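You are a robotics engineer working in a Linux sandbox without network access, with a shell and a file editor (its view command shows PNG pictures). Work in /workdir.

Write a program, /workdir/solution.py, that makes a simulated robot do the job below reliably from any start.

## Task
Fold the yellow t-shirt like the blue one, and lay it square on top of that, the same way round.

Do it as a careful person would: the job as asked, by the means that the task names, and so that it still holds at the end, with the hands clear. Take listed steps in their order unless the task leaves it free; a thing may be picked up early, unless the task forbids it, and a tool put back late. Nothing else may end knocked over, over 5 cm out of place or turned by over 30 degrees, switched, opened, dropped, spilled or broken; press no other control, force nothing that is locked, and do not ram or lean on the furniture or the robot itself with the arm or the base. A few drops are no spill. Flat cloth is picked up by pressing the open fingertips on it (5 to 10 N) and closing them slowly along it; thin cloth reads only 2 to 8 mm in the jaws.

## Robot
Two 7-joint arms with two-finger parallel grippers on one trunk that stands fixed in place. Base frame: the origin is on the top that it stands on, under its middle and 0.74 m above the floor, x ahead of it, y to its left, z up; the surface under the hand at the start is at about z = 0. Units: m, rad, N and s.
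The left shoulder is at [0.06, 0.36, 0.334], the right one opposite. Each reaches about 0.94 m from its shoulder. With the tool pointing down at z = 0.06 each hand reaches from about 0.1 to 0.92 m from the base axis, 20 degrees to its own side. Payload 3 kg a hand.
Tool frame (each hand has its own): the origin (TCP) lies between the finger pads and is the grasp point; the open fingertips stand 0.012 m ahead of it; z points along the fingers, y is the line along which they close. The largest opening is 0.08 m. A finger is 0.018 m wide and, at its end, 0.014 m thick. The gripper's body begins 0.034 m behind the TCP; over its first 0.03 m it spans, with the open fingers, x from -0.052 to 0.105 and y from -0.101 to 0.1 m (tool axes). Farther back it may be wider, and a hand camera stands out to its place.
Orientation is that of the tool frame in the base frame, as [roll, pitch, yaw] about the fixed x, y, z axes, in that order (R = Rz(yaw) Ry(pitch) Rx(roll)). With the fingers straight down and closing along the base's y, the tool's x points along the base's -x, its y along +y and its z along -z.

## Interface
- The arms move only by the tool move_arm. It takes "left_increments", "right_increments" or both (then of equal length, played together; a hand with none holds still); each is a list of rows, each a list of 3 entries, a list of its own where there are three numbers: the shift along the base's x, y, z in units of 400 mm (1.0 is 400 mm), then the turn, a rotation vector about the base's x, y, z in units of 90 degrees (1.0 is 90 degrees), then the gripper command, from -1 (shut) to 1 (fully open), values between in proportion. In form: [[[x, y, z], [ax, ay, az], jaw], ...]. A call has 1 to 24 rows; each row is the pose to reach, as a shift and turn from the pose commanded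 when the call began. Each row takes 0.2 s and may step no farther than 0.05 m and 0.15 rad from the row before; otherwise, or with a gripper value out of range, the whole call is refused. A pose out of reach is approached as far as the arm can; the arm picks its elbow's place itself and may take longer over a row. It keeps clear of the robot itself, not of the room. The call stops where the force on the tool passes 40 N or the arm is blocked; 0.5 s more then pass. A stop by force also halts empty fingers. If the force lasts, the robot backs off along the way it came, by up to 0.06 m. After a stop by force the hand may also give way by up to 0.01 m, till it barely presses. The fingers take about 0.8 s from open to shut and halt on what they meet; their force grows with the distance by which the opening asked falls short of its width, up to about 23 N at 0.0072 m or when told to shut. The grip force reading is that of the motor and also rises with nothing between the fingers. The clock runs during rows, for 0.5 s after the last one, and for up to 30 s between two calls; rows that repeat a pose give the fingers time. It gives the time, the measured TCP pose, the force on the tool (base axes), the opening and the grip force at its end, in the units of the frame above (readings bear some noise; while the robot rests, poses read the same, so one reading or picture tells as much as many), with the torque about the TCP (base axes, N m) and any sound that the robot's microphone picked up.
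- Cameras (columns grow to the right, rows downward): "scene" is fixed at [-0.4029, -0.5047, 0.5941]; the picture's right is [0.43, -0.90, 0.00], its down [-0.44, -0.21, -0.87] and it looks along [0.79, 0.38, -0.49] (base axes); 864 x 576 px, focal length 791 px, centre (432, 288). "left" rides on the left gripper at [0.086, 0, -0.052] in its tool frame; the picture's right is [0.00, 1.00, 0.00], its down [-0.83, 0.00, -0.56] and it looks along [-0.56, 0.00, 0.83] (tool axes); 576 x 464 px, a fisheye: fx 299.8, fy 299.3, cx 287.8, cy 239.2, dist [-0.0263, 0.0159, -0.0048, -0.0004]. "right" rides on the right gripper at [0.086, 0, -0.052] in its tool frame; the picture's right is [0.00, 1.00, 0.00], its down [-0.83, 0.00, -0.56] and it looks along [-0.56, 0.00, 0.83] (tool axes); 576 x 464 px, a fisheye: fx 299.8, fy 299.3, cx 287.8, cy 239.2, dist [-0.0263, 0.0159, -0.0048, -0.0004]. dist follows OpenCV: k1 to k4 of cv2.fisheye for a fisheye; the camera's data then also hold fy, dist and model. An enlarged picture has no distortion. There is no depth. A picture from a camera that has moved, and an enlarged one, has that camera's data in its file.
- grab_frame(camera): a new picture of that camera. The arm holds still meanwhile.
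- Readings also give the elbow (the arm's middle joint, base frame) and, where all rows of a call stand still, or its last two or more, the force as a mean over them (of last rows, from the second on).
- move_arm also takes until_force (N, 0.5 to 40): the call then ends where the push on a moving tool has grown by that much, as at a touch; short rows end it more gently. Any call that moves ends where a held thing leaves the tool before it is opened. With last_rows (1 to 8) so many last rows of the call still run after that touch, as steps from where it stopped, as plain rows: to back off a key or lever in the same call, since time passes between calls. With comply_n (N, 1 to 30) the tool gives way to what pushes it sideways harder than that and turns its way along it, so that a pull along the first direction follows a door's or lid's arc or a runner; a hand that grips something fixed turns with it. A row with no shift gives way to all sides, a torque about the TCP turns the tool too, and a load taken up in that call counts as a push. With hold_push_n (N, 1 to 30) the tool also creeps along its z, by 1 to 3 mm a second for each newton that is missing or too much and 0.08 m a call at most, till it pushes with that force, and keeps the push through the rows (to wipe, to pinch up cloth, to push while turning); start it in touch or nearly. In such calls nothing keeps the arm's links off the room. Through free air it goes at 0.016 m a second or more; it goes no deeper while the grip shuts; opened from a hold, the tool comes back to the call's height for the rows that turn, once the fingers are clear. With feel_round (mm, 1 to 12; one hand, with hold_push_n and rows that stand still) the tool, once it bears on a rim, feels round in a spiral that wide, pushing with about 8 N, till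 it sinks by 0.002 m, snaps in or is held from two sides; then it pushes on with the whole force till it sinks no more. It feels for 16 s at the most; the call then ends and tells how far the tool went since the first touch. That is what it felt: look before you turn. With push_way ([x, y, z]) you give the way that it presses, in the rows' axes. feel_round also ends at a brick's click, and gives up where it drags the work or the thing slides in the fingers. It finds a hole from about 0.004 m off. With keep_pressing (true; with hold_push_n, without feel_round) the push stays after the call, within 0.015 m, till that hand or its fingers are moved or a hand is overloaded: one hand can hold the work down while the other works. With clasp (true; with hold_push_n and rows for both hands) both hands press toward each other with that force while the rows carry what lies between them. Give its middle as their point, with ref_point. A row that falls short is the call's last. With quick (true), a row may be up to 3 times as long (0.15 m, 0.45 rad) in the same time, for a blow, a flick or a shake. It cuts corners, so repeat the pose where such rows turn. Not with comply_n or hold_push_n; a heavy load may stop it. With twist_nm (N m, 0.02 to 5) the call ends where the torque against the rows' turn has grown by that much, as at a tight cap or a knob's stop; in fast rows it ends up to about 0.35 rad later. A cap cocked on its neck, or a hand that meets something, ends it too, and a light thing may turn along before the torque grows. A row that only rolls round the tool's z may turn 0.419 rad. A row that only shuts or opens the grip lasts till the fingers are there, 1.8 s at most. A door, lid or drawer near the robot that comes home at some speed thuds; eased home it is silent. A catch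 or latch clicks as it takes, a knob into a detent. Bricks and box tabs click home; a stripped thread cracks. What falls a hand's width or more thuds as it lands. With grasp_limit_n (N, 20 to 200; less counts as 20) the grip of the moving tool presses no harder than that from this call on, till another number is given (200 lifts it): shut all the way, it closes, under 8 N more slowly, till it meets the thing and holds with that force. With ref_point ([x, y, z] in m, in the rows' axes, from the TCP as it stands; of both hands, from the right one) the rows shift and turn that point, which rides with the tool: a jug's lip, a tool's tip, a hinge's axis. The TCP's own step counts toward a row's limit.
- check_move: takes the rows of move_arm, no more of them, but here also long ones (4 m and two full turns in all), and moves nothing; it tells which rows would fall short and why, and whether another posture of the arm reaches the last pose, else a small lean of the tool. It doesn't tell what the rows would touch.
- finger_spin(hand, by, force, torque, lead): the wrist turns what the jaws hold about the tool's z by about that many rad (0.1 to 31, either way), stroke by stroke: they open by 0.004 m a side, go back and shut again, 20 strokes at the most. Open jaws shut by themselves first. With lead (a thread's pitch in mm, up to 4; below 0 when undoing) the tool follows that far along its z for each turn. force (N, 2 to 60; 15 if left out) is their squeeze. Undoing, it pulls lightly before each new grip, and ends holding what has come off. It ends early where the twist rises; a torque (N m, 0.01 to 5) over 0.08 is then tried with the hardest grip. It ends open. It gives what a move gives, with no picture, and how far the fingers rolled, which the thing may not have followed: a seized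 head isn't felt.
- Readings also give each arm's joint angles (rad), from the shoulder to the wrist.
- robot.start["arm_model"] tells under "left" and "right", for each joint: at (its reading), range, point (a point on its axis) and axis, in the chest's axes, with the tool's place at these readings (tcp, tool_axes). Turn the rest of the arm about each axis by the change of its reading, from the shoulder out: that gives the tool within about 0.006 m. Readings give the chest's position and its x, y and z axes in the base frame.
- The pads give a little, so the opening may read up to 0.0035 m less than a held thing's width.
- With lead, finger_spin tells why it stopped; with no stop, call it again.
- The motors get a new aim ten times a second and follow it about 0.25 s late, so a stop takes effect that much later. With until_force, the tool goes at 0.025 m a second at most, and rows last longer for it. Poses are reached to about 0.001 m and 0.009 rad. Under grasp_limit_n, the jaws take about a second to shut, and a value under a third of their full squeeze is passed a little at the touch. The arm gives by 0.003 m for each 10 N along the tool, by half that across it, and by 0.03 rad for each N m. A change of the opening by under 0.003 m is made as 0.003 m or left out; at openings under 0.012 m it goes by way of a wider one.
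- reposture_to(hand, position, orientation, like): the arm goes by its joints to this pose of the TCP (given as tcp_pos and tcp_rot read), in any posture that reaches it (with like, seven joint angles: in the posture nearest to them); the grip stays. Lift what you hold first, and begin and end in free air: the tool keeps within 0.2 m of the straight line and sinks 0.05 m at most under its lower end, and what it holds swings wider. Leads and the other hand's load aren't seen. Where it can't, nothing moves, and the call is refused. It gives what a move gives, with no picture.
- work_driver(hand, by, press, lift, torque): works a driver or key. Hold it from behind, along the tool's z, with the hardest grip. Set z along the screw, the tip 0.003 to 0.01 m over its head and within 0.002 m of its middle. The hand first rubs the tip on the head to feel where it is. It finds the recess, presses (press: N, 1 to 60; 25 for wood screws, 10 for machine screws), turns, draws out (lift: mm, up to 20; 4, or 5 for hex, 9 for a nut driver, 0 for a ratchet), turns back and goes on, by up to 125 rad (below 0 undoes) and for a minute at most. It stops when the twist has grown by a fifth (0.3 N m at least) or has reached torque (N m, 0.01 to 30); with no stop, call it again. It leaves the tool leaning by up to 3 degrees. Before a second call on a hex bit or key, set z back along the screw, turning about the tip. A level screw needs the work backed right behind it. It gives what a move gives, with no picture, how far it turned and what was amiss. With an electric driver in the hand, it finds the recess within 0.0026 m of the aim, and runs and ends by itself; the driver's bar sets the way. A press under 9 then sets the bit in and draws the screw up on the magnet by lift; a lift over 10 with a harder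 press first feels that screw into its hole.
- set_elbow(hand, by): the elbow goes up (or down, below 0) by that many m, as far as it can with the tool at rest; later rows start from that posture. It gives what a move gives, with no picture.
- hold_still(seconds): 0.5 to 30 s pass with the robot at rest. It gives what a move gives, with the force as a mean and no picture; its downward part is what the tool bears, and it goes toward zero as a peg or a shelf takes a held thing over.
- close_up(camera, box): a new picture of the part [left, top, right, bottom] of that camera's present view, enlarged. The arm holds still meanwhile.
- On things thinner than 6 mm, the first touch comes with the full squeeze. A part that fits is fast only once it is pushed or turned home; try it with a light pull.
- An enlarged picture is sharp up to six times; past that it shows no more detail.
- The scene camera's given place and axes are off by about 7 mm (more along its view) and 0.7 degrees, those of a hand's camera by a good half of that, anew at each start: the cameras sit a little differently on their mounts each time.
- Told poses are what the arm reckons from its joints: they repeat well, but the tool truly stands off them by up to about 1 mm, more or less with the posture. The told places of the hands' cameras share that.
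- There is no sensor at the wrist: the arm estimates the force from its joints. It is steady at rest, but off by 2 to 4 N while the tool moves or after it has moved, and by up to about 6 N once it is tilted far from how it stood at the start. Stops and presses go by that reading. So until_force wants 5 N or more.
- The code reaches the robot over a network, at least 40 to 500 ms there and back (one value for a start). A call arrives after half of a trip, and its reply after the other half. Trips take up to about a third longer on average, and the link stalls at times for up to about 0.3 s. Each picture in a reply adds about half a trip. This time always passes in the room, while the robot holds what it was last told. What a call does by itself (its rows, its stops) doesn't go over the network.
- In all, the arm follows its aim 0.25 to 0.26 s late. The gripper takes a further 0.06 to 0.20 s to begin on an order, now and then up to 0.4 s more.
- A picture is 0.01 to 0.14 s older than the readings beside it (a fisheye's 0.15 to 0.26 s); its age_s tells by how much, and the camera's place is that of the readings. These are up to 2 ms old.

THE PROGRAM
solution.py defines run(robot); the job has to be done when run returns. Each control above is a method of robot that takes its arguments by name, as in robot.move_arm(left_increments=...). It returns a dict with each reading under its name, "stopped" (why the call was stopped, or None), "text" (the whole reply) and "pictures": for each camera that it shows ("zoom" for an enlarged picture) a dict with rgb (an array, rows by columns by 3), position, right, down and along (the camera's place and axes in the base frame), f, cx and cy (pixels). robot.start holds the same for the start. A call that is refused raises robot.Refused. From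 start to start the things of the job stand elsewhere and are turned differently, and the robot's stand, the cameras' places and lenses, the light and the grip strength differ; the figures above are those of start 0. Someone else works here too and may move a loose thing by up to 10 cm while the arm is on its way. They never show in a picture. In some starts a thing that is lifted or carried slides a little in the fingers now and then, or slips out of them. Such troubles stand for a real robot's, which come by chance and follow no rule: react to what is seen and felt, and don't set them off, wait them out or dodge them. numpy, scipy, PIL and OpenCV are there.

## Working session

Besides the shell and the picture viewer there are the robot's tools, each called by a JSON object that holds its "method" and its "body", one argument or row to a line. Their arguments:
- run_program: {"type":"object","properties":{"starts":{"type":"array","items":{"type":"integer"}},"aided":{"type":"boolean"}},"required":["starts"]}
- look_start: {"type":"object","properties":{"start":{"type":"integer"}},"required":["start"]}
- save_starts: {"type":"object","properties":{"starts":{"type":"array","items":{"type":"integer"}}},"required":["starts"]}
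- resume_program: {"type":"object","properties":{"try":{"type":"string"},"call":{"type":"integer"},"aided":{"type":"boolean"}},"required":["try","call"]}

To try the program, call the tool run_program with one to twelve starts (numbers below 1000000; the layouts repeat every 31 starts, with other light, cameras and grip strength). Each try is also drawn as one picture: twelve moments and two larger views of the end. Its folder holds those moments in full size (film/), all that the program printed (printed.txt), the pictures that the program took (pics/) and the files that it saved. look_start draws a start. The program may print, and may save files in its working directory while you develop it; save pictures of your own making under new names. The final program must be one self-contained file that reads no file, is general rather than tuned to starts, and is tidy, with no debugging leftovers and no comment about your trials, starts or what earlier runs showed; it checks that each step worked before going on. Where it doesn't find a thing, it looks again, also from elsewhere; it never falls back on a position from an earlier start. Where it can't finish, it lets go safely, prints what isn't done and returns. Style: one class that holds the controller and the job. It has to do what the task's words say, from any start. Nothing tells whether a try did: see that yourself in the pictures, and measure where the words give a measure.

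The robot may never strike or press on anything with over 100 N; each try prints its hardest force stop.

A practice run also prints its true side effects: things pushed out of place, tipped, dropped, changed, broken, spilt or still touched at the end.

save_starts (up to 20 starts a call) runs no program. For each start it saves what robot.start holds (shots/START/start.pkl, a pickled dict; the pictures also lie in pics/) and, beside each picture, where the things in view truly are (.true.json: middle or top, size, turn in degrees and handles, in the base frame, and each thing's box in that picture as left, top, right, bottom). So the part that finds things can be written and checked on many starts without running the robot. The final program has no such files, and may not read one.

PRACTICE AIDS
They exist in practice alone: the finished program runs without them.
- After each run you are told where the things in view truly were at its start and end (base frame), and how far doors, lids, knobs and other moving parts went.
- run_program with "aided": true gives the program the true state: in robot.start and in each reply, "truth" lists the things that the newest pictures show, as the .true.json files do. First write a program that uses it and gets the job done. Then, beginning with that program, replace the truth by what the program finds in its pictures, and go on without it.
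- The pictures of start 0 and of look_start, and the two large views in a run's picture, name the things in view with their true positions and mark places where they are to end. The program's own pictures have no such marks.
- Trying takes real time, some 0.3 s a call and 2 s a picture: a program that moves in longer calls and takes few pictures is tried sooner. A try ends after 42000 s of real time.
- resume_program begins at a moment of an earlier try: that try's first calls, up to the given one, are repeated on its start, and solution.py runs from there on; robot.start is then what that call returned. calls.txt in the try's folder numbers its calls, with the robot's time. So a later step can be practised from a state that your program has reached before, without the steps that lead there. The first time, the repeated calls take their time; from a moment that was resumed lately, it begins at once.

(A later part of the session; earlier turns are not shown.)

View /workdir/tmp/layouts.png

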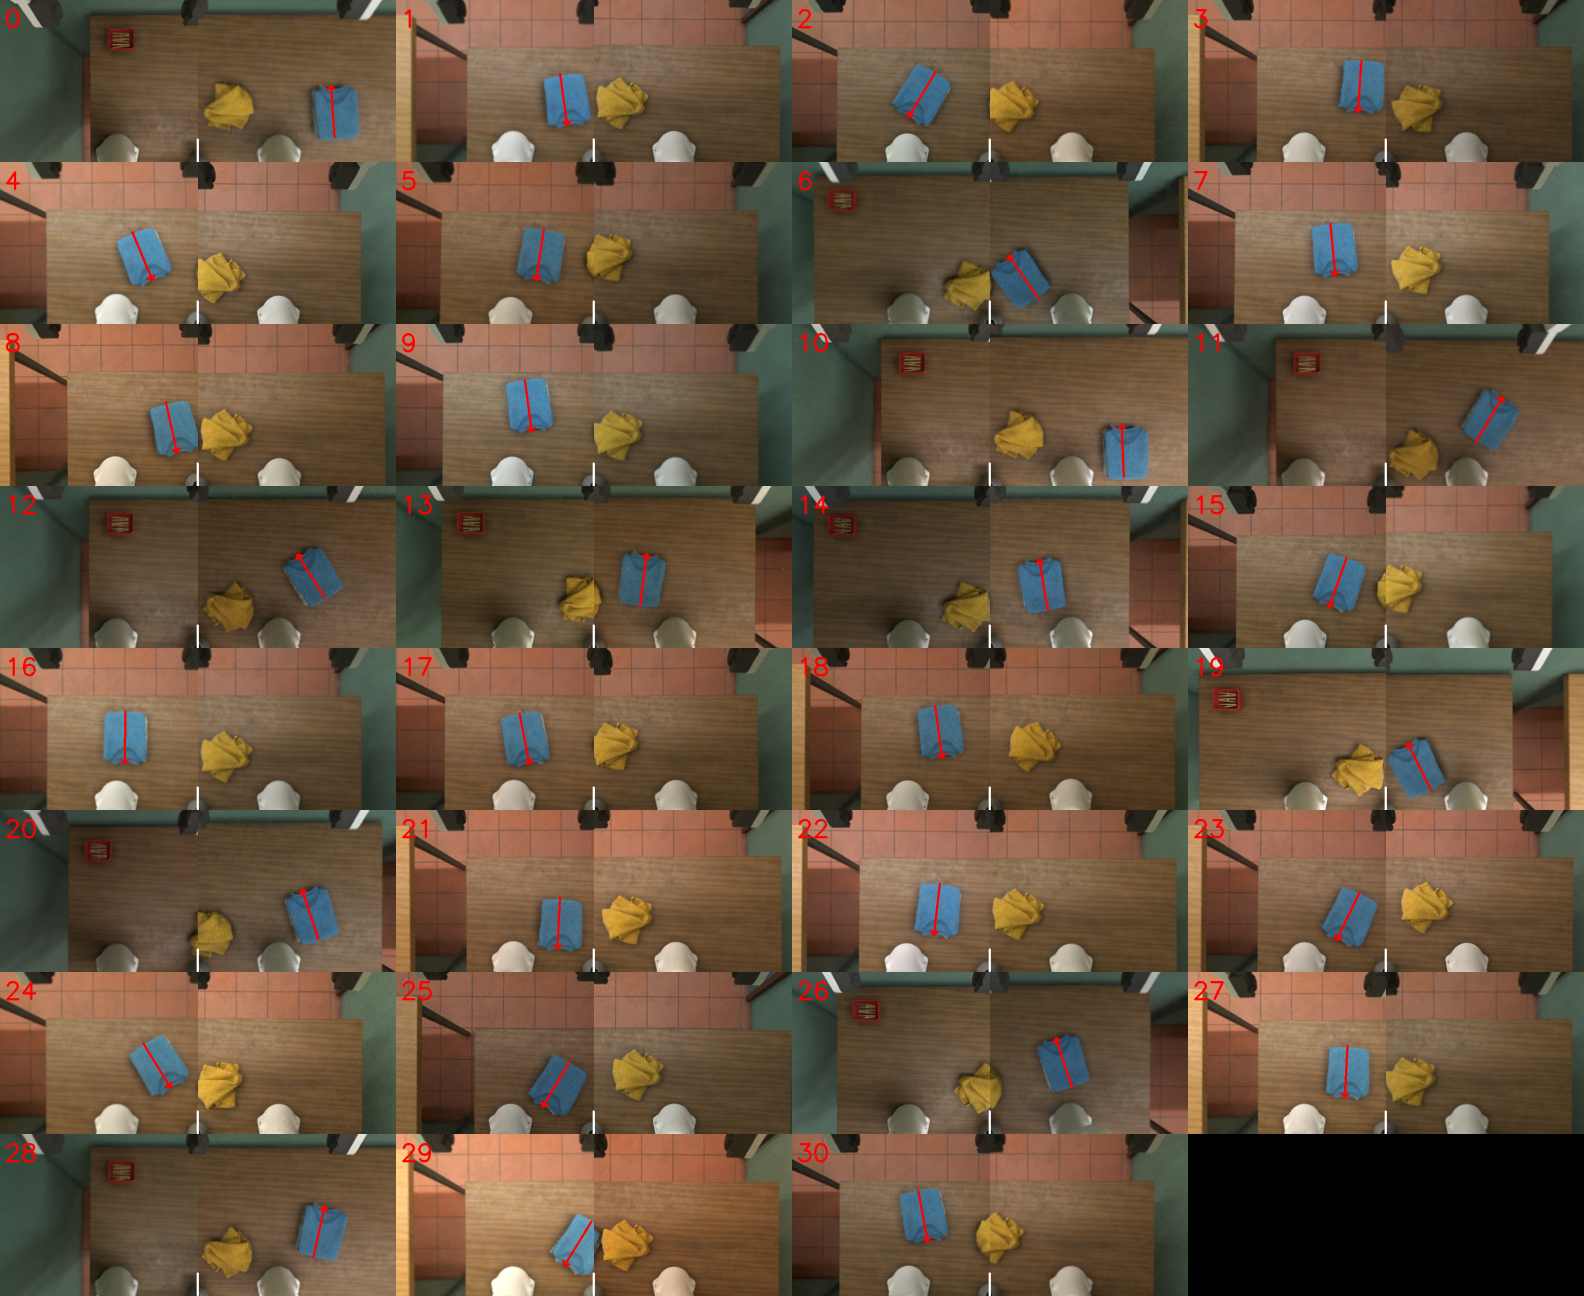

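```bash
cd /workdir; cat dev/m.py dev/lies.py dev/lg.sh; ls runs/021_start8 runs/021_start8/pics runs/021_start8/film | tr '\n' ' '; echo; dev/lg.sh 021 8 | tail -60 | cut -c1-260
```

```text
import sys; sys.path.insert(0,'/workdir/dev')
from vis import *
# usage: m.py out cols width patterns...
out, cols, w = sys.argv[1], int(sys.argv[2]), int(sys.argv[3])
fs = [f for p in sys.argv[4:] for f in sorted(glob.glob(p)) if '/000_' not in f]
save(out, montage(fs, cols, w, [f.split('/')[1].split('_')[1][5:] + ' ' + os.path.basename(f)[:-4] for f in fs]))
"""montage of raw close-up top views at a given trace tag, with truth: lies.py out tag cols width runs..."""
import sys,re,glob,os,ast; sys.path[:0]=['/workdir/dev','/workdir']
import numpy as np, cv2, vis
out,tag,cols,w=sys.argv[1],sys.argv[2],int(sys.argv[3]),int(sys.argv[4])
import solution as so
X=so.ShirtFolder
ims=[]
for pat in sys.argv[5:]:
  for d in sorted(glob.glob(pat)):
    calls=[l.split() for l in open(d+'/calls.txt')]
    zooms=sorted(glob.glob(d+'/pics/*zoom*.png')); zt=[float(c[1]) for c in calls if c[3]=='close_up']
    truth=None
    for l in open(d+'/log.txt'):
        m=re.search(r'cross \S+ (\[\[.*\]\]) neck (\[.*?\])',l)
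        if m: truth=np.array(ast.literal_eval(m[1])+[ast.literal_eval(m[2])])
        ws=l.split()
        if len(ws)>2 and ws[2]==tag:
            t=float(ws[0]); k=min(range(len(zt)),key=lambda i:abs(zt[i]-t-.1))
            p=vis.load(zooms[k]); v=X.top_view(X.__new__(X),p,.004); mk=X.yellow(X.__new__(X),v); c=so.MAP[mk].mean(0)
            g=np.stack(np.meshgrid(c[0]+np.arange(.2,-.2,-.001),c[1]+np.arange(.29,-.29,-.001),.004,indexing='ij'),3)[:,:,0]
            im=X.sample(p,g); im=np.clip(im.astype(float)*200/np.percentile(im[...,0],95),0,255).astype(np.uint8)
            if truth is not None:
                for q,col in zip(truth,[(255,0,0),(255,0,255),(0,0,255),(0,255,255),(0,255,0)]):
                    cv2.circle(im,(int((c[1]+.29-q[1])*1000),int((c[0]+.2-q[0])*1000)),5,col,-1)
            cv2.putText(im,f"{os.path.basename(d)} t={t:.0f}",(5,390),0,.6,(255,255,255),2)
            ims.append(cv2.resize(im,(w,int(w*400/580)),interpolation=cv2.INTER_AREA))
while len(ims)%cols: ims.append(ims[0]*0)
cv2.imwrite(out,np.vstack([np.hstack(ims[i:i+cols]) for i in range(0,len(ims),cols)])[...,::-1])
#!/bin/sh
# lg.sh RUN START... : short log
r=$1; shift
for s in "$@"; do echo "=== $s"; grep -v " plan \| press \|faults\|pinched\|hanging\|<left>\|<right>\|folded .* t-shirt" /workdir/runs/${r}_start$s/log.txt | sed 's/ l:\[.*q=\[[^]]*\]//' | cut -c1-${W:-200} | grep -v "^ *[0-9.]* *[0-9]* \(tip\|grips\|fold\|state\)$"; done
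runs/021_start8: calls.txt film film.png log.txt pics printed.txt solution.py v01_tip.png v02_tip.png v03_slanting.png v04_tip.png v05_slanting.png v06_lie.png v07_grips.png v08_lie.png v09_fold.png v10_strip.png v11_strip.png v12_half.png v13_hem.png v14_strip.png  runs/021_start8/film: 00_0s.png 01_18s.png 02_37s.png 03_58s.png 04_80s.png 05_106s.png 06_141s.png 07_173s.png 08_208s.png 09_247s.png 10_299s.png 11_339s.png  runs/021_start8/pics: 000_left.json 000_left.png 000_right.json 000_right.png 000_scene.json 000_scene.png 002_left.json 002_left.png 003_right.json 003_right.png 006_right.json 006_right.png 007_zoom.json 007_zoom.png 015_right.json 015_right.png 018_right.json 018_right.png 027_left.json 027_left.png 030_left.json 030_left.png 046_left.json 046_left.png 047_right.json 047_right.png 048_right.json 048_right.png 049_zoom.json 049_zoom.png 065_left.json 065_left.png 067_left.json 067_left.png 084_left.json 084_left.png 085_right.json 085_right.png 089_right.json 089_right.png 090_zoom.json 090_zoom.png 107_right.json 107_right.png 108_zoom.json 108_zoom.png 123_right.json 123_right.png 124_zoom.json 124_zoom.png 136_right.json 136_right.png 137_zoom.json 137_zoom.png 147_right.json 147_right.png 148_zoom.json 148_zoom.png 158_left.json 158_left.png 164_right.json 164_right.png 165_zoom.json 165_zoom.png 169_right.json 169_right.png 170_zoom.json 170_zoom.png 172_left.json 172_left.png 173_right.json 173_right.png 
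=== 8
   3.2     4 survey table=[ 0.51  -0.832  0.578] walls=[-0.215  1.    -0.852  0.598] pile=[ 0.261  0.115 -2.915  0.201  0.169] shirt=[ 0.23  -0.124]
  22.6   122 state length=0.378
  40.6   350 state length=0.5
  65.9   578 STOP stopped in row 6 (left hand): the force on the tool changed by as much as was asked; the commanded pose now lies on the row's line, as far a
  65.9   578 state span=0.505
  79.6   663 survey table=[ 0.512 -0.83   0.574] walls=[-0.213  1.    -0.85   0.594] pile=[ 0.262  0.114 -2.916  0.2    0.169] shirt=[ 0.348 -0.321]
  79.6   665 slanting shape=[ 0.438  0.152  0.116 -0.252 -0.075  1.243] error=0.006
  96.4   698 STOP stopped in row 1 (right hand): the force on the tool passed its limit at 54 N (the readings are from after the stop); the commanded pose is 
  98.0   710 STOP stopped in row 1 (right hand): the force on the tool passed its limit at 40 N (the readings are from after the stop); the commanded pose is 
 113.1   808 state length=0.5
 141.2  1020 STOP stopped in row 8 (left hand): the force on the tool changed by as much as was asked; the commanded pose now lies on the row's line, as far a
 141.2  1020 state span=0.545
 160.9  1152 survey table=[ 0.512 -0.832  0.574] walls=[-0.213  1.    -0.852  0.594] pile=[ 0.263  0.113 -2.914  0.2    0.169] shirt=[ 0.337 -0.292]
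 165.0  1157 slanting shape=[ 0.437  0.126  0.07  -0.238 -0.153  1.116] error=0.007
 180.6  1211 STOP stopped in row 1 (right hand): the force on the tool passed its limit at 80 N (the readings are from after the stop); the commanded pose is 
 188.7  1296 STOP stopped in row 4 (left hand): the force on the tool changed by as much as was asked; the commanded pose now lies on the row's line, as far a
 188.7  1296 state span=0.409
 200.8  1379 lie shape=[0.1   0.1   0.157 0.116 0.401 0.398 0.108 0.297] error=0.008 front=0.859
 222.8  1506 STOP stopped in row 5 (left hand): the force on the tool changed by as much as was asked; the commanded pose now lies on the row's line, as far a
 222.8  1506 state span=0.411
 234.5  1591 lie shape=[0.089 0.081 0.159 0.156 0.433 0.434 0.085 0.452] error=0.002 front=0.187
 265.9  1753 strip box=[ 0.33  -0.364  1.657  0.423  0.169] over=0.019
 287.3  1854 strip box=[ 0.321 -0.364  1.736  0.421  0.163] over=0.008
 287.3  1854 half hem=[ 0.351 -0.57 ] length=0.424
 316.9  1985 hem end=-0.033 sides=[-0.066  0.1  ] width=0.161
 319.6  2010 STOP stopped in row 11 (left hand): the arm was blocked (arm near the other arm); the commanded pose is now the measured one
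 319.6  2010 state TROUBLE fold_in_half stopped in row 11 (left hand): the arm was blocked (arm near the other arm); the commanded pose is now the measured one
 336.4  2047 strip box=[ 0.273 -0.152  1.704  0.207  0.183] over=0.009
 336.4  2047 state TROUBLE fold_in_half the shirt's sides are not folded in neatly
 336.4  2047 enough
```

```bash
cd /workdir; python dev/lies.py tmp/a.png strip 3 560 'runs/021_start8' 'runs/021_start17'; python dev/lies.py tmp/b.png lie 3 560 'runs/021_start8' 'runs/021_start17'; python - <<'E'
import cv2,numpy as np
a=cv2.imread('/workdir/tmp/a.png');b=cv2.imread('/workdir/tmp/b.png');print(a.shape,b.shape);cv2.imwrite('/workdir/tmp/c.png',np.vstack([b,a]))
E
```

```text
(1158, 1680, 3) (772, 1680, 3)
```

View /workdir/tmp/c.png

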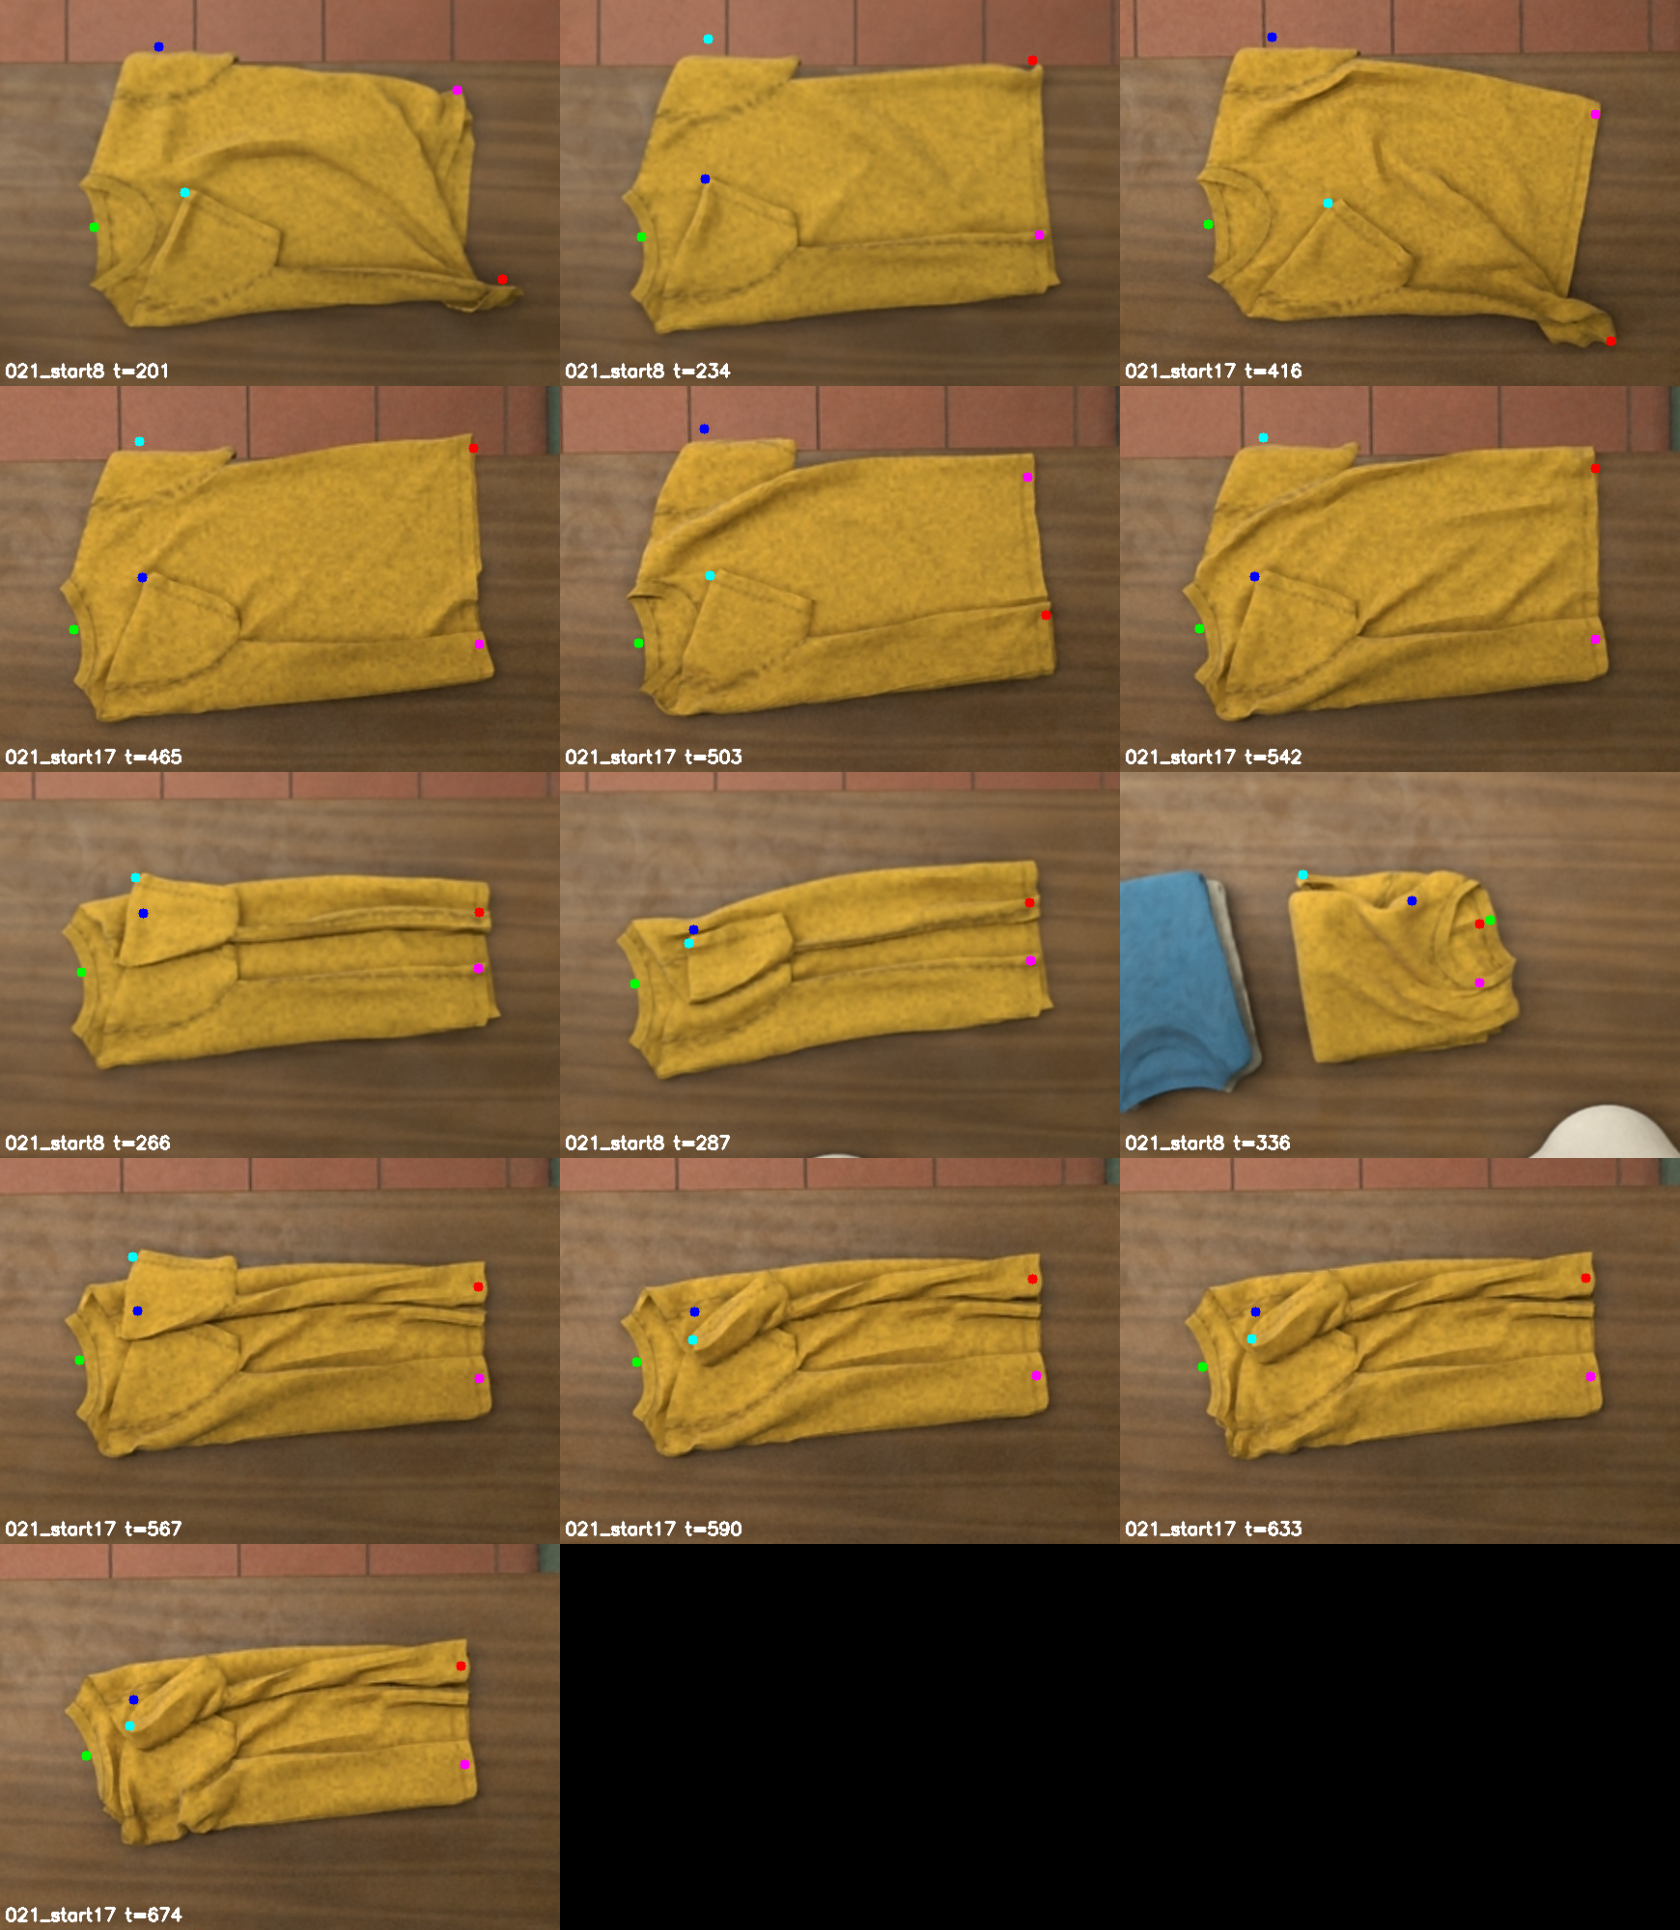

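```bash
cd /workdir; cat dev/presses.py; for s in 0 8 14 17 26 28; do echo "== $s"; grep -B6 -A3 "passed its limit" runs/021_start$s/log.txt | cut -c1-330; done; head -5 runs/021_start8/calls.txt; grep -h "other arm" runs/0*/log.txt | cut -c1-420
```

```text
import re,glob,sys
rows=[]
for f in sorted(glob.glob(f'/workdir/runs/{sys.argv[1]}_start*/log.txt')):
    seq=[];sp=[]
    for l in open(f):
        if ' press ' in l:
            m=re.search(r'z=\[(.*?)\] push=\[(.*?)\]',l)
            if m: seq.append((list(map(float,m[1].split())),list(map(float,m[2].split()))))
        elif 'passed its limit' in l:
            m=re.search(r'\((\w+) hand\).*at (\d+) N',l); sp.append((m[1][0],int(m[2])))
        elif 'pinched' in l or (' state ' in l and seq):
            hs=re.findall(r'([lr]):\[(.*?)\] F\[(.*?)\] w=([\d.]+) q=\[(.*?)\]',l)
            low=[h for h in hs if float(h[1].split()[2])<0.07]
            for i,h in enumerate(low):
                if not seq or i>=len(seq[0][0]): continue
                q=list(map(float,h[4].split(',')))
                rows.append((q[5],q[3],h[0],f.split('/')[-2],[s[0][i] for s in seq],[s[1][i] for s in seq],float(h[3]),[n for a,n in sp if a==h[0]], float(h[2].split(',')[2])))
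            seq=[];sp=[]
for r in sorted(rows): print(*r)
== 0
 203.1  1563 survey table=[ 0.652 -0.93   0.476] walls=[-0.2    0.652 -0.95   0.496] pile=[ 0.221 -0.601  0.074  0.209  0.171] shirt=[ 0.389 -0.202]
 203.1  1563 plan cost=0.024 worst=0.0
 206.1  1567 slanting shape=[ 0.421  0.243  0.096 -0.213 -0.185  1.221] error=0.008
 206.1  1569 plan cost=0.238 worst=0.001
 220.3  1602 press z=[15.2 13.9] push=[ 5.7 -0.2]
 221.4  1614 press z=[15.3 13.9] push=[5.3 0.5]
 222.7  1628 STOP stopped in row 2 (right hand): the force on the tool passed its limit at 48 N (the readings are from after the stop); the commanded pose is 
 222.7  1628 press z=[15.7 13.4] push=[2.3 1.8]
 224.4  1644 press z=[15.2 13.9] push=[4.5 1.6]
 225.5  1654 STOP stopped in row 2 (right hand): the force on the tool passed its limit at 54 N (the readings are from after the stop); the commanded pose is 
 225.5  1654 press z=[15.7 13.9] push=[2.1 0.5]
 227.0  1666 STOP stopped in row 2 (right hand): the force on the tool passed its limit at 58 N (the readings are from after the stop); the commanded pose is 
 227.0  1666 press z=[15.8 14.5] push=[3.1 2.2]
 228.7  1679 press z=[15.5 13.2] push=[3.4 4.3]
 229.7  1688 STOP stopped in row 2 (right hand): the force on the tool passed its limit at 43 N (the readings are from after the stop); the commanded pose is 
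 229.7  1688 press z=[15.7 13. ] push=[3.2 3.6]
 233.0  1721 pinched l:[ 0.505 -0.161  0.016 -2.339 -0.005 -0.001] F[1.6, -0.6, 3.9] w=0.0034 q=[0.7, 0.9, 0.2, 1.6, -0.2, 0.7, -1.4] r:[ 0.356 -0.472  0.013 -1.501 -0.004  0.018] F[0.3, -0.5, 11.5] w=0.003 q=[-0.4, 0.3, -0.0, 2.9, -0.1, -0.1, 1.2]
 240.4  1799 STOP stopped in row 4 (left hand): the force on the tool changed by as much as was asked; the commanded pose now lies on the row's line, as far a
--
 471.9  3275 press z=[15.  22.7] push=[-0.5  5. ]
 473.0  3284 press z=[13.7 22.7] push=[0.7 5.1]
 475.0  3300 press z=[13.4 22.7] push=[4.6 5.4]
 476.1  3309 press z=[13.2 22.7] push=[11.6  4.8]
 477.3  3318 press z=[13.3 22.7] push=[8.1 4.8]
 478.4  3327 press z=[13.4 22.2] push=[5.5 8. ]
 485.5  3383 STOP stopped in row 5 (left hand): the force on the tool passed its limit at 45 N (the readings are from after the stop); the commanded pose is n
 486.4  3391 pinched l:[ 0.38   0.076  0.014 -1.383 -0.002 -0.004] F[-1.2, 0.1, 2.6] w=0.0027 q=[0.7, 0.4, 0.0, 2.6, -0.1, 0.1, -0.6] r:[ 0.401 -0.22   0.022  1.995 -0.007  0.001] F[-0.3, -0.3, 3.4] w=0.0072 q=[0.4, 0.3, 0.0, 2.8, 0.0, 0.1, -1.6]
 497.2  3469 state l:[ 0.409  0.28   0.409 -1.151  0.     0.002] F[-0.2, -2.2, 1.1] w=0.0027 q=[0.4, -0.7, -0.2, 2.5, -0.1, 1.3, -0.8] r:[ 0.541 -0.157  0.409  2.239  0.003 -0.006] F[-0.8, 2.5, 0.0] w=0.0042 q=[0.4, -0.1, 0.0, 2.0, 0.0, 1.2, -1.8] span=0.456
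 497.2  3469 state TROUBLE fold_side the cloth did not come taut l:[ 0.409  0.28   0.409 -1.151  0.     0.002] F[-0.2, -2.2, 1.1] w=0.0027 q=[0.4, -0.7, -0.2, 2.5, -0.1, 1.3, -0.8] r:[ 0.541 -0.157  0.409  2.239  0.003 -0.006] F[-0.8, 2.5, 0.0] w=0.0042 q=[0.4, -0.1, 0.0, 2.0, 0.0, 1.2, -1.8]
== 8
  79.6   662 <left> cross -0.001 [[0.181, -0.104, 0.017], [0.331, -0.239, 0.002], [0.309, -0.575, 0.006], [0.456, -0.148, 0.001]] neck [0.496, -0.395, 0.002] open 0.69 top 0.029 
  79.6   663 survey table=[ 0.512 -0.83   0.574] walls=[-0.213  1.    -0.85   0.594] pile=[ 0.262  0.114 -2.916  0.2    0.169] shirt=[ 0.348 -0.321]
  79.6   665 slanting shape=[ 0.438  0.152  0.116 -0.252 -0.075  1.243] error=0.006
  79.6   665 plan cost=0.285 worst=0.001
  94.7   685 press z=[14.6] push=[1.3]
  95.8   693 press z=[14.8] push=[0.7]
  96.4   698 STOP stopped in row 1 (right hand): the force on the tool passed its limit at 54 N (the readings are from after the stop); the commanded pose is 
  96.4   698 press z=[14.2] push=[2.4]
  97.4   705 press z=[13.6] push=[17.8]
  98.0   710 STOP stopped in row 1 (right hand): the force on the tool passed its limit at 40 N (the readings are from after the stop); the commanded pose is 
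  98.0   710 press z=[14.] push=[5.5]
 105.8   756 pinched l:[ 0.38   0.34   0.52  -0.     0.352 -0.006] F[-0.5, -0.2, 1.1] w=0.08 q=[0.1, -0.5, -0.0, 2.0, 0.0, 1.9, 0.1] r:[ 0.196 -0.106  0.014  4.632 -0.154  0.004] F[0.0, -0.9, 4.2] w=0.0044 q=[1.2, 0.3, -0.1, 2.9, -0.3, 0.1, -3.3]
 105.8   757 plan cost=0.126 worst=0.002
--
 160.9  1152 plan cost=0.02 worst=0.0
 165.0  1157 slanting shape=[ 0.437  0.126  0.07  -0.238 -0.153  1.116] error=0.007
 165.0  1159 plan cost=0.217 worst=0.001
 177.7  1183 press z=[15.  13.3] push=[1.7 1. ]
 178.7  1192 press z=[14.9 12.3] push=[5.1 1.8]
 179.7  1202 press z=[14.9 12.3] push=[5.1 8.7]
 180.6  1211 STOP stopped in row 1 (right hand): the force on the tool passed its limit at 80 N (the readings are from after the stop); the commanded pose is 
 181.8  1223 pinched l:[ 0.47  -0.226  0.015 -2.053 -0.001 -0.002] F[0.5, 0.0, 4.1] w=0.0036 q=[1.0, 1.0, 0.0, 1.4, 0.0, 0.7, -1.1] r:[ 0.311 -0.568  0.013 -1.521 -0.003 -0.002] F[-0.8, 0.7, 0.2] w=0.0034 q=[-0.7, 0.3, -0.0, 2.9, 0.0, -0.1, 0.8]
 188.7  1296 STOP stopped in row 4 (left hand): the force on the tool changed by as much as was asked; the commanded pose now lies on the row's line, as far a
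 188.7  1296 state l:[ 0.595 -0.103  0.41  -1.522 -0.049  0.039] F[0.7, -2.0, 0.8] w=0.0036 q=[0.8, 0.5, -0.1, 1.2, 0.1, 1.4, -0.8] r:[ 0.635 -0.51   0.409 -0.988 -0.005  0.004] F[0.0, 3.2, -0.9] w=0.0034 q=[-0.3, 0.1, 0.1, 1.7, -0.0, 1.3, 0.7] span=0.409
== 14
== 17
 416.2  3170 lie shape=[0.095 0.147 0.151 0.079 0.368 0.42  0.162 0.329] error=0.01 front=0.927
 416.2  3170 grips
 416.2  3172 plan cost=0.203 worst=0.0
 429.8  3186 press z=[15.5 15. ] push=[3.9 3.8]
 431.0  3195 press z=[15.4 14.9] push=[5.3 4.4]
 432.3  3203 press z=[15.4 15.1] push=[5.  2.7]
 433.7  3212 STOP stopped in row 2 (right hand): the force on the tool passed its limit at 64 N (the readings are from after the stop); the commanded pose is 
 433.7  3212 press z=[15.9 15. ] push=[1.9 2.2]
 435.0  3219 press z=[15.4 15.1] push=[4.6 4.8]
 436.2  3227 press z=[15.5 16. ] push=[4.5 2.4]
 437.5  3236 STOP stopped in row 2 (right hand): the force on the tool passed its limit at 59 N (the readings are from after the stop); the commanded pose is 
 437.5  3236 press z=[15.4 15.6] push=[2.9 3.1]
 438.8  3244 press z=[15.1 14.6] push=[4.8 9.6]
 442.5  3267 pinched l:[ 0.434 -0.168  0.015 -1.426 -0.003 -0.   ] F[0.1, 0.4, 4.4] w=0.0034 q=[1.1, 0.8, -0.1, 1.8, 0.2, 0.6, -0.6] r:[ 0.409 -0.521  0.015 -1.655 -0.002  0.007] F[-0.8, 1.1, 7.2] w=0.0036 q=[-0.4, 0.4, -0.0, 2.7, 0.1, 0.1, 1.2]
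== 26
== 28
 298.1  2603 slanting shape=[ 0.201  0.246  0.088 -0.234  0.     1.63 ] error=0.005
 298.1  2604 plan cost=0.264 worst=0.001
 312.4  2630 press z=[17.9 14.8] push=[8.1 4. ]
 313.6  2639 press z=[17.9 14.6] push=[8.3 4.7]
 314.8  2648 press z=[17.9 14.6] push=[8.2 4.3]
 316.0  2659 press z=[17.9 14.8] push=[8.1 2.8]
 317.4  2671 STOP stopped in row 2 (right hand): the force on the tool passed its limit at 52 N (the readings are from after the stop); the commanded pose is 
 317.4  2671 press z=[18.7 14.5] push=[4.3 2.5]
 318.5  2680 press z=[18.  14.4] push=[7. 5.]
 326.4  2762 pinched l:[ 0.452 -0.203  0.018 -2.638 -0.002 -0.006] F[-0.6, -1.6, 4.0] w=0.0039 q=[0.8, 0.9, 0.2, 1.6, -0.3, 0.7, -1.5] r:[ 0.396 -0.397  0.015  1.437  0.016 -0.014] F[2.2, 0.5, 6.1] w=0.0082 q=[-0.0, 0.3, -0.0, 2.9, 0.1, -0.0, -1.6]
1 3.2 s move_arm
2 3.2 s grab_frame
3 3.3 s grab_frame
4 5.9 s move_arm
5 5.9 s grab_frame
  32.5   382 stopped: stopped in row 2 (left hand): the arm was blocked (arm near the other arm); the commanded pose is now the meas
  11.8    10 short ['left hand out of reach, approached as far as the arm can: row 12 (row 12: the arm would meet the other arm; short by 0.016 m and 0.017 rad)']
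 319.6  2010 STOP stopped in row 11 (left hand): the arm was blocked (arm near the other arm); the commanded pose is now the measured one
 319.6  2010 state TROUBLE fold_in_half stopped in row 11 (left hand): the arm was blocked (arm near the other arm); the commanded pose is now the measured one l:[ 0.218 -0.206  0.084 -2.917  0.428  0.067] F[1.6, 0.5, 0.0] w=0.003 q=[1.6, 0.5, -0.2, 2.1, -0.6, 0.6, -1.0] r:[ 0.33  -0.189  0.085  3.313 -0.602 -0.103] F[-0.7, -0.4, -4.3] w=0.0025 q=[0.4, 0.2, 0.1, 2.6, 0.3, 1.0, -3.1]
```

```bash
cd /workdir; python dev/presses.py 021 | cut -c1-200 | head -150
```

```text
-0.1 2.9 l 021_start28 [16.5, 16.3] [8.4, 10.0] 0.0086 [] 8.5
-0.1 2.9 r 021_start0 [13.9, 13.9, 13.4, 13.9, 13.9, 14.5, 13.2, 13.0] [-0.2, 0.5, 1.8, 1.6, 0.5, 2.2, 4.3, 3.6] 0.003 [48, 54, 58, 43] 11.5
-0.1 2.9 r 021_start0 [17.9, 18.1, 18.4] [13.0, 11.6, 8.5] 0.007 [] 6.5
-0.1 2.9 r 021_start8 [13.3, 12.3, 12.3] [1.0, 1.8, 8.7] 0.0034 [80] 0.2
0.0 2.6 l 021_start0 [18.5, 18.8] [14.4, 11.0] 0.0063 [] 11.1
0.0 2.7 r 021_start26 [14.6, 14.6] [4.8, 5.3] 0.0031 [] 3.6
0.0 2.8 r 021_start0 [18.1, 18.6] [13.2, 8.8] 0.0055 [] 6.9
-0.0 2.8 r 021_start0 [20.1, 20.1, 20.1] [5.5, 5.4, 5.4] 0.0025 [] 5.2
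0.0 2.8 r 021_start26 [16.6, 16.4] [4.7, 5.8] 0.0055 [] 4.9
0.0 2.8 r 021_start26 [17.1, 17.7] [12.9, 6.3] 0.0038 [] 5.9
0.0 2.8 r 021_start28 [17.1] [9.0] 0.0082 [] 7.7
0.0 2.9 l 021_start26 [13.2, 12.9, 12.9] [-0.7, 5.7, 5.4] 0.0034 [] 6.0
-0.0 2.9 r 021_start17 [13.1, 12.4, 12.4] [-0.2, 2.8, 6.2] 0.0034 [] 4.8
-0.0 2.9 r 021_start28 [14.8, 14.6, 14.6, 14.8, 14.5, 14.4] [4.0, 4.7, 4.3, 2.8, 2.5, 5.0] 0.0082 [52] 6.1
0.1 2.6 l 021_start0 [17.4] [10.5] 0.0053 [] 10.9
0.1 2.6 l 021_start0 [17.6, 17.0, 16.5] [1.1, 2.5, 5.3] 0.0047 [] 10.5
0.1 2.6 l 021_start0 [19.5, 17.2, 15.0, 13.7, 13.4, 13.2, 13.3, 13.4] [-0.5, -0.6, -0.5, 0.7, 4.6, 11.6, 8.1, 5.5] 0.0027 [45] 2.6
0.1 2.6 l 021_start26 [15.0, 15.0] [6.2, 6.2] 0.0031 [] 4.9
0.1 2.6 l 021_start28 [15.6] [5.7] 0.0031 [] 7.2
0.1 2.6 l 021_start28 [16.3] [9.5] 0.0074 [] 6.9
0.1 2.6 r 021_start17 [15.2, 14.9, 14.9, 14.7] [1.8, 5.1, 4.6, 8.1] 0.0076 [] 6.1
0.1 2.6 r 021_start26 [14.9] [6.6] 0.0029 [] 3.5
0.1 2.6 r 021_start28 [17.9, 18.1] [12.6, 9.4] 0.0086 [] 8.7
0.1 2.7 l 021_start26 [15.5, 15.2] [4.6, 7.5] 0.0041 [] 5.8
0.1 2.7 l 021_start26 [17.9] [8.2] 0.0067 [] 10.1
0.1 2.7 l 021_start28 [17.5] [6.0] 0.007 [] 6.3
0.1 2.7 r 021_start0 [16.0] [7.8] 0.0072 [] 8.5
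0.1 2.7 r 021_start17 [15.0, 14.9, 15.1, 15.0, 15.1, 16.0, 15.6, 14.6] [3.8, 4.4, 2.7, 2.2, 4.8, 2.4, 3.1, 9.6] 0.0036 [64, 59] 7.2
0.1 2.7 r 021_start26 [18.8, 19.4] [14.8, 10.6] 0.0031 [] 7.3
0.1 2.7 r 021_start28 [15.8, 15.8] [5.7, 5.6] 0.0039 [] 7.6
0.1 2.7 r 021_start28 [16.5] [10.5] 0.0047 [] 9.2
0.1 2.7 r 021_start8 [14.8] [5.4] 0.0036 [] 3.1
0.1 2.7 r 021_start8 [14.8, 14.8] [4.2, 5.4] 0.0042 [] 5.7
0.1 2.8 r 021_start0 [22.7, 22.7, 22.7, 22.7, 22.7, 22.7, 22.7, 22.2] [5.1, 4.9, 5.0, 5.1, 5.4, 4.8, 4.8, 8.0] 0.0072 [] 3.4
0.1 2.9 r 021_start8 [14.6, 14.8, 14.2, 13.6, 14.0] [1.3, 0.7, 2.4, 17.8, 5.5] 0.0044 [54, 40] 4.2
0.2 2.4 l 021_start28 [16.3] [8.6] 0.0086 [] 6.6
0.2 2.4 r 021_start0 [13.9, 13.8, 13.7] [1.8, 4.3, 6.5] 0.0032 [] 7.3
0.2 2.4 r 021_start0 [14.9, 14.6] [3.8, 6.4] 0.0032 [] 7.2
0.2 2.4 r 021_start26 [13.6, 12.6, 12.5] [-0.1, 2.7, 8.4] 0.0038 [] 7.3
0.2 2.5 l 021_start0 [14.2] [5.6] 0.0042 [] 6.3
0.2 2.5 l 021_start0 [15.4, 12.9, 12.0, 12.0] [0.5, 0.8, 1.8, 6.7] 0.0046 [] 8.9
0.2 2.5 l 021_start0 [23.0, 22.7, 22.6] [4.8, 5.9, 5.9] 0.0032 [] 4.8
0.2 2.5 l 021_start14 [14.3, 13.9] [2.6, 5.7] 0.0044 [] 7.5
0.2 2.5 l 021_start17 [17.3] [9.4] 0.0065 [] 11.7
0.2 2.5 l 021_start26 [15.8] [6.8] 0.0031 [] 5.7
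0.2 2.5 l 021_start26 [17.2] [9.6] 0.007 [] 7.9
0.2 2.5 l 021_start28 [17.0, 17.3] [12.5, 9.1] 0.0074 [] 7.8
0.2 2.5 l 021_start28 [17.2, 17.1] [7.9, 8.9] 0.0023 [] 7.8
0.2 2.5 r 021_start0 [14.2, 14.1] [4.3, 6.0] 0.007 [] 4.2
0.2 2.5 r 021_start14 [15.9, 15.0] [0.7, 7.3] 0.0044 [] 6.0
0.2 2.5 r 021_start17 [15.1] [6.9] 0.0027 [] 3.6
0.2 2.5 r 021_start17 [15.1, 15.0, 14.9] [4.1, 4.3, 6.7] 0.004 [] 5.0
0.2 2.5 r 021_start28 [15.5, 15.0] [3.6, 9.2] 0.0035 [] 7.1
0.2 2.5 r 021_start28 [15.8, 15.8] [5.5, 5.4] 0.0043 [] 4.0
0.2 2.5 r 021_start8 [14.7, 14.5] [4.4, 6.0] 0.0065 [] 6.1
0.2 2.6 l 021_start0 [14.4, 14.0, 14.0] [3.4, 6.2, 5.8] 0.003 [] 8.1
0.2 2.6 l 021_start28 [18.5] [8.1] 0.0035 [] 5.7
0.2 2.6 r 021_start26 [16.0] [7.7] 0.0067 [] 6.1
0.2 2.6 r 021_start26 [16.9] [9.6] 0.0029 [] 7.5
0.2 2.7 r 021_start0 [15.6, 15.7] [8.7, 8.1] 0.0034 [] 8.1
0.3 2.2 l 021_start26 [14.7, 14.4] [3.1, 5.1] 0.0048 [] 3.3
0.3 2.3 l 021_start0 [15.4, 15.4] [8.0, 8.1] 0.0046 [] 8.3
0.3 2.3 l 021_start0 [17.8, 18.0] [12.0, 10.0] 0.0086 [] 10.3
0.3 2.3 l 021_start14 [14.6, 14.3, 14.2] [1.4, 4.1, 6.1] 0.0088 [] 7.8
0.3 2.3 l 021_start17 [16.3] [7.1] 0.0061 [] 8.4
0.3 2.3 l 021_start17 [16.3] [9.5] 0.0083 [] 10.1
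0.3 2.3 l 021_start17 [17.1] [10.6] 0.0086 [] 8.8
0.3 2.3 l 021_start28 [14.8, 14.7] [4.6, 6.6] 0.0039 [] 3.2
0.3 2.3 l 021_start28 [15.4, 15.2] [2.4, 5.1] 0.0039 [] 6.6
0.3 2.3 l 021_start28 [16.8] [7.2] 0.0082 [] 6.0
0.3 2.3 l 021_start28 [18.3, 18.7] [12.9, 7.2] 0.0062 [] 8.4
0.3 2.3 l 021_start8 [14.9, 14.6] [4.7, 7.9] 0.0063 [] 6.6
0.3 2.3 r 021_start14 [16.6] [9.7] 0.007 [] 9.4
0.3 2.3 r 021_start17 [14.2, 14.0, 13.8] [2.7, 4.0, 5.9] 0.004 [] 5.2
0.3 2.3 r 021_start17 [15.7] [5.8] 0.007 [] 4.7
0.3 2.3 r 021_start28 [14.2, 13.8, 13.6] [0.6, 4.4, 7.0] 0.0062 [] 8.2
0.3 2.3 r 021_start28 [14.8, 14.7, 14.6] [2.9, 4.1, 6.8] 0.0047 [] 7.4
0.3 2.3 r 021_start28 [15.9] [6.5] 0.0086 [] 3.4
0.3 2.3 r 021_start28 [16.4] [5.6] 0.0074 [] 4.9
0.3 2.4 l 021_start0 [15.0] [7.0] 0.0087 [] 6.7
0.3 2.4 l 021_start14 [15.4] [5.3] 0.0073 [] 3.9
0.3 2.4 l 021_start17 [20.2, 20.5] [14.5, 8.9] 0.007 [] 7.6
0.3 2.4 l 021_start26 [15.6, 15.6] [6.0, 5.8] 0.0034 [] 5.7
0.3 2.4 r 021_start0 [20.4, 19.7, 19.7] [2.2, 4.7, 4.9] 0.007 [] 7.3
0.3 2.4 r 021_start26 [15.5] [5.7] 0.0034 [] 3.8
0.4 2.1 l 021_start17 [17.7, 17.5] [4.4, 5.5] 0.0029 [] 7.1
0.4 2.2 l 021_start14 [16.1] [7.1] 0.0086 [] 8.1
0.4 2.2 l 021_start26 [14.2, 13.9] [1.9, 6.5] 0.0043 [] 5.2
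0.4 2.2 r 021_start14 [16.2, 16.0] [4.8, 5.7] 0.0033 [] 8.9
0.4 2.2 r 021_start17 [15.4, 15.2, 15.0] [3.4, 4.7, 6.8] 0.0076 [] 6.5
0.4 2.2 r 021_start17 [16.2] [8.8] 0.0086 [] 5.6
0.4 2.2 r 021_start17 [22.3] [4.9] 0.0088 [] 4.0
0.4 2.2 r 021_start26 [14.9, 12.4, 12.3] [-0.2, 0.2, 5.7] 0.0043 [] 6.0
0.4 2.3 r 021_start14 [16.1, 14.3, 14.0, 13.8] [-0.5, 1.0, 3.2, 5.7] 0.0062 [] 8.9
0.5 1.9 l 021_start17 [17.7, 17.7] [6.2, 6.2] 0.0079 [] 6.1
0.5 1.9 l 021_start8 [18.0] [10.9] 0.007 [] 6.9
0.5 2.0 l 021_start0 [20.9, 21.1] [11.4, 10.1] 0.007 [] 11.1
0.5 2.0 l 021_start17 [18.4] [6.0] 0.0077 [] 7.4
0.5 2.1 r 021_start14 [16.3] [7.5] 0.0048 [] 7.3
0.6 1.7 l 021_start8 [18.9] [10.1] 0.0042 [] 11.7
0.6 1.8 l 021_start17 [15.1, 14.9, 14.9] [3.7, 5.7, 5.6] 0.0038 [] 5.2
0.6 1.8 l 021_start17 [15.1, 15.1, 15.0, 15.0] [4.2, 4.5, 6.2, 6.1] 0.0036 [] 5.1
0.6 1.8 l 021_start17 [15.5, 15.4, 15.4, 15.9, 15.4, 15.5, 15.4, 15.1] [3.9, 5.3, 5.0, 1.9, 4.6, 4.5, 2.9, 4.8] 0.0034 [] 4.4
0.6 1.8 l 021_start8 [14.9, 14.8] [3.6, 5.8] 0.0036 [] 5.0
0.6 1.8 l 021_start8 [16.0] [6.9] 0.0074 [] 7.0
0.6 2.0 l 021_start8 [18.5, 18.5] [8.7, 8.5] 0.003 [] 7.7
0.7 1.4 l 021_start8 [15.0, 14.9, 14.9] [1.7, 5.1, 5.1] 0.0036 [] 4.1
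0.7 1.5 l 021_start8 [15.0, 14.8] [3.5, 5.6] 0.0023 [] 6.1
0.7 1.6 l 021_start0 [15.2, 15.3, 15.7, 15.2, 15.7, 15.8, 15.5, 15.7] [5.7, 5.3, 2.3, 4.5, 2.1, 3.1, 3.4, 3.2] 0.0034 [] 3.9
0.7 1.6 l 021_start17 [15.2] [5.1] 0.0022 [] 3.6
0.7 1.6 l 021_start17 [18.7] [9.9] 0.0022 [] 8.1
0.7 1.6 l 021_start28 [17.9, 17.9, 17.9, 17.9, 18.7, 18.0] [8.1, 8.3, 8.2, 8.1, 4.3, 7.0] 0.0039 [] 4.0
0.7 2.5 r 021_start17 [18.0, 17.9] [7.3, 8.5] 0.0 [] 6.5
0.7 2.5 r 021_start17 [18.2] [9.9] 0.0 [] 9.3
0.7 2.5 r 021_start17 [18.2, 18.6] [12.9, 7.6] 0.0 [] 7.2
0.7 2.6 r 021_start8 [18.2, 18.8] [13.6, 7.2] 0.0025 [] 2.6
0.8 1.4 l 021_start17 [15.3, 15.3, 15.2] [4.7, 4.4, 6.1] 0.0036 [] 4.7
0.9 1.1 r 021_start26 [15.0, 14.9, 14.8] [2.8, 4.5, 5.5] 0.0034 [] 4.1
0.9 1.2 l 021_start17 [15.9, 15.6, 15.6] [2.1, 4.4, 6.0] 0.004 [] 6.2
```

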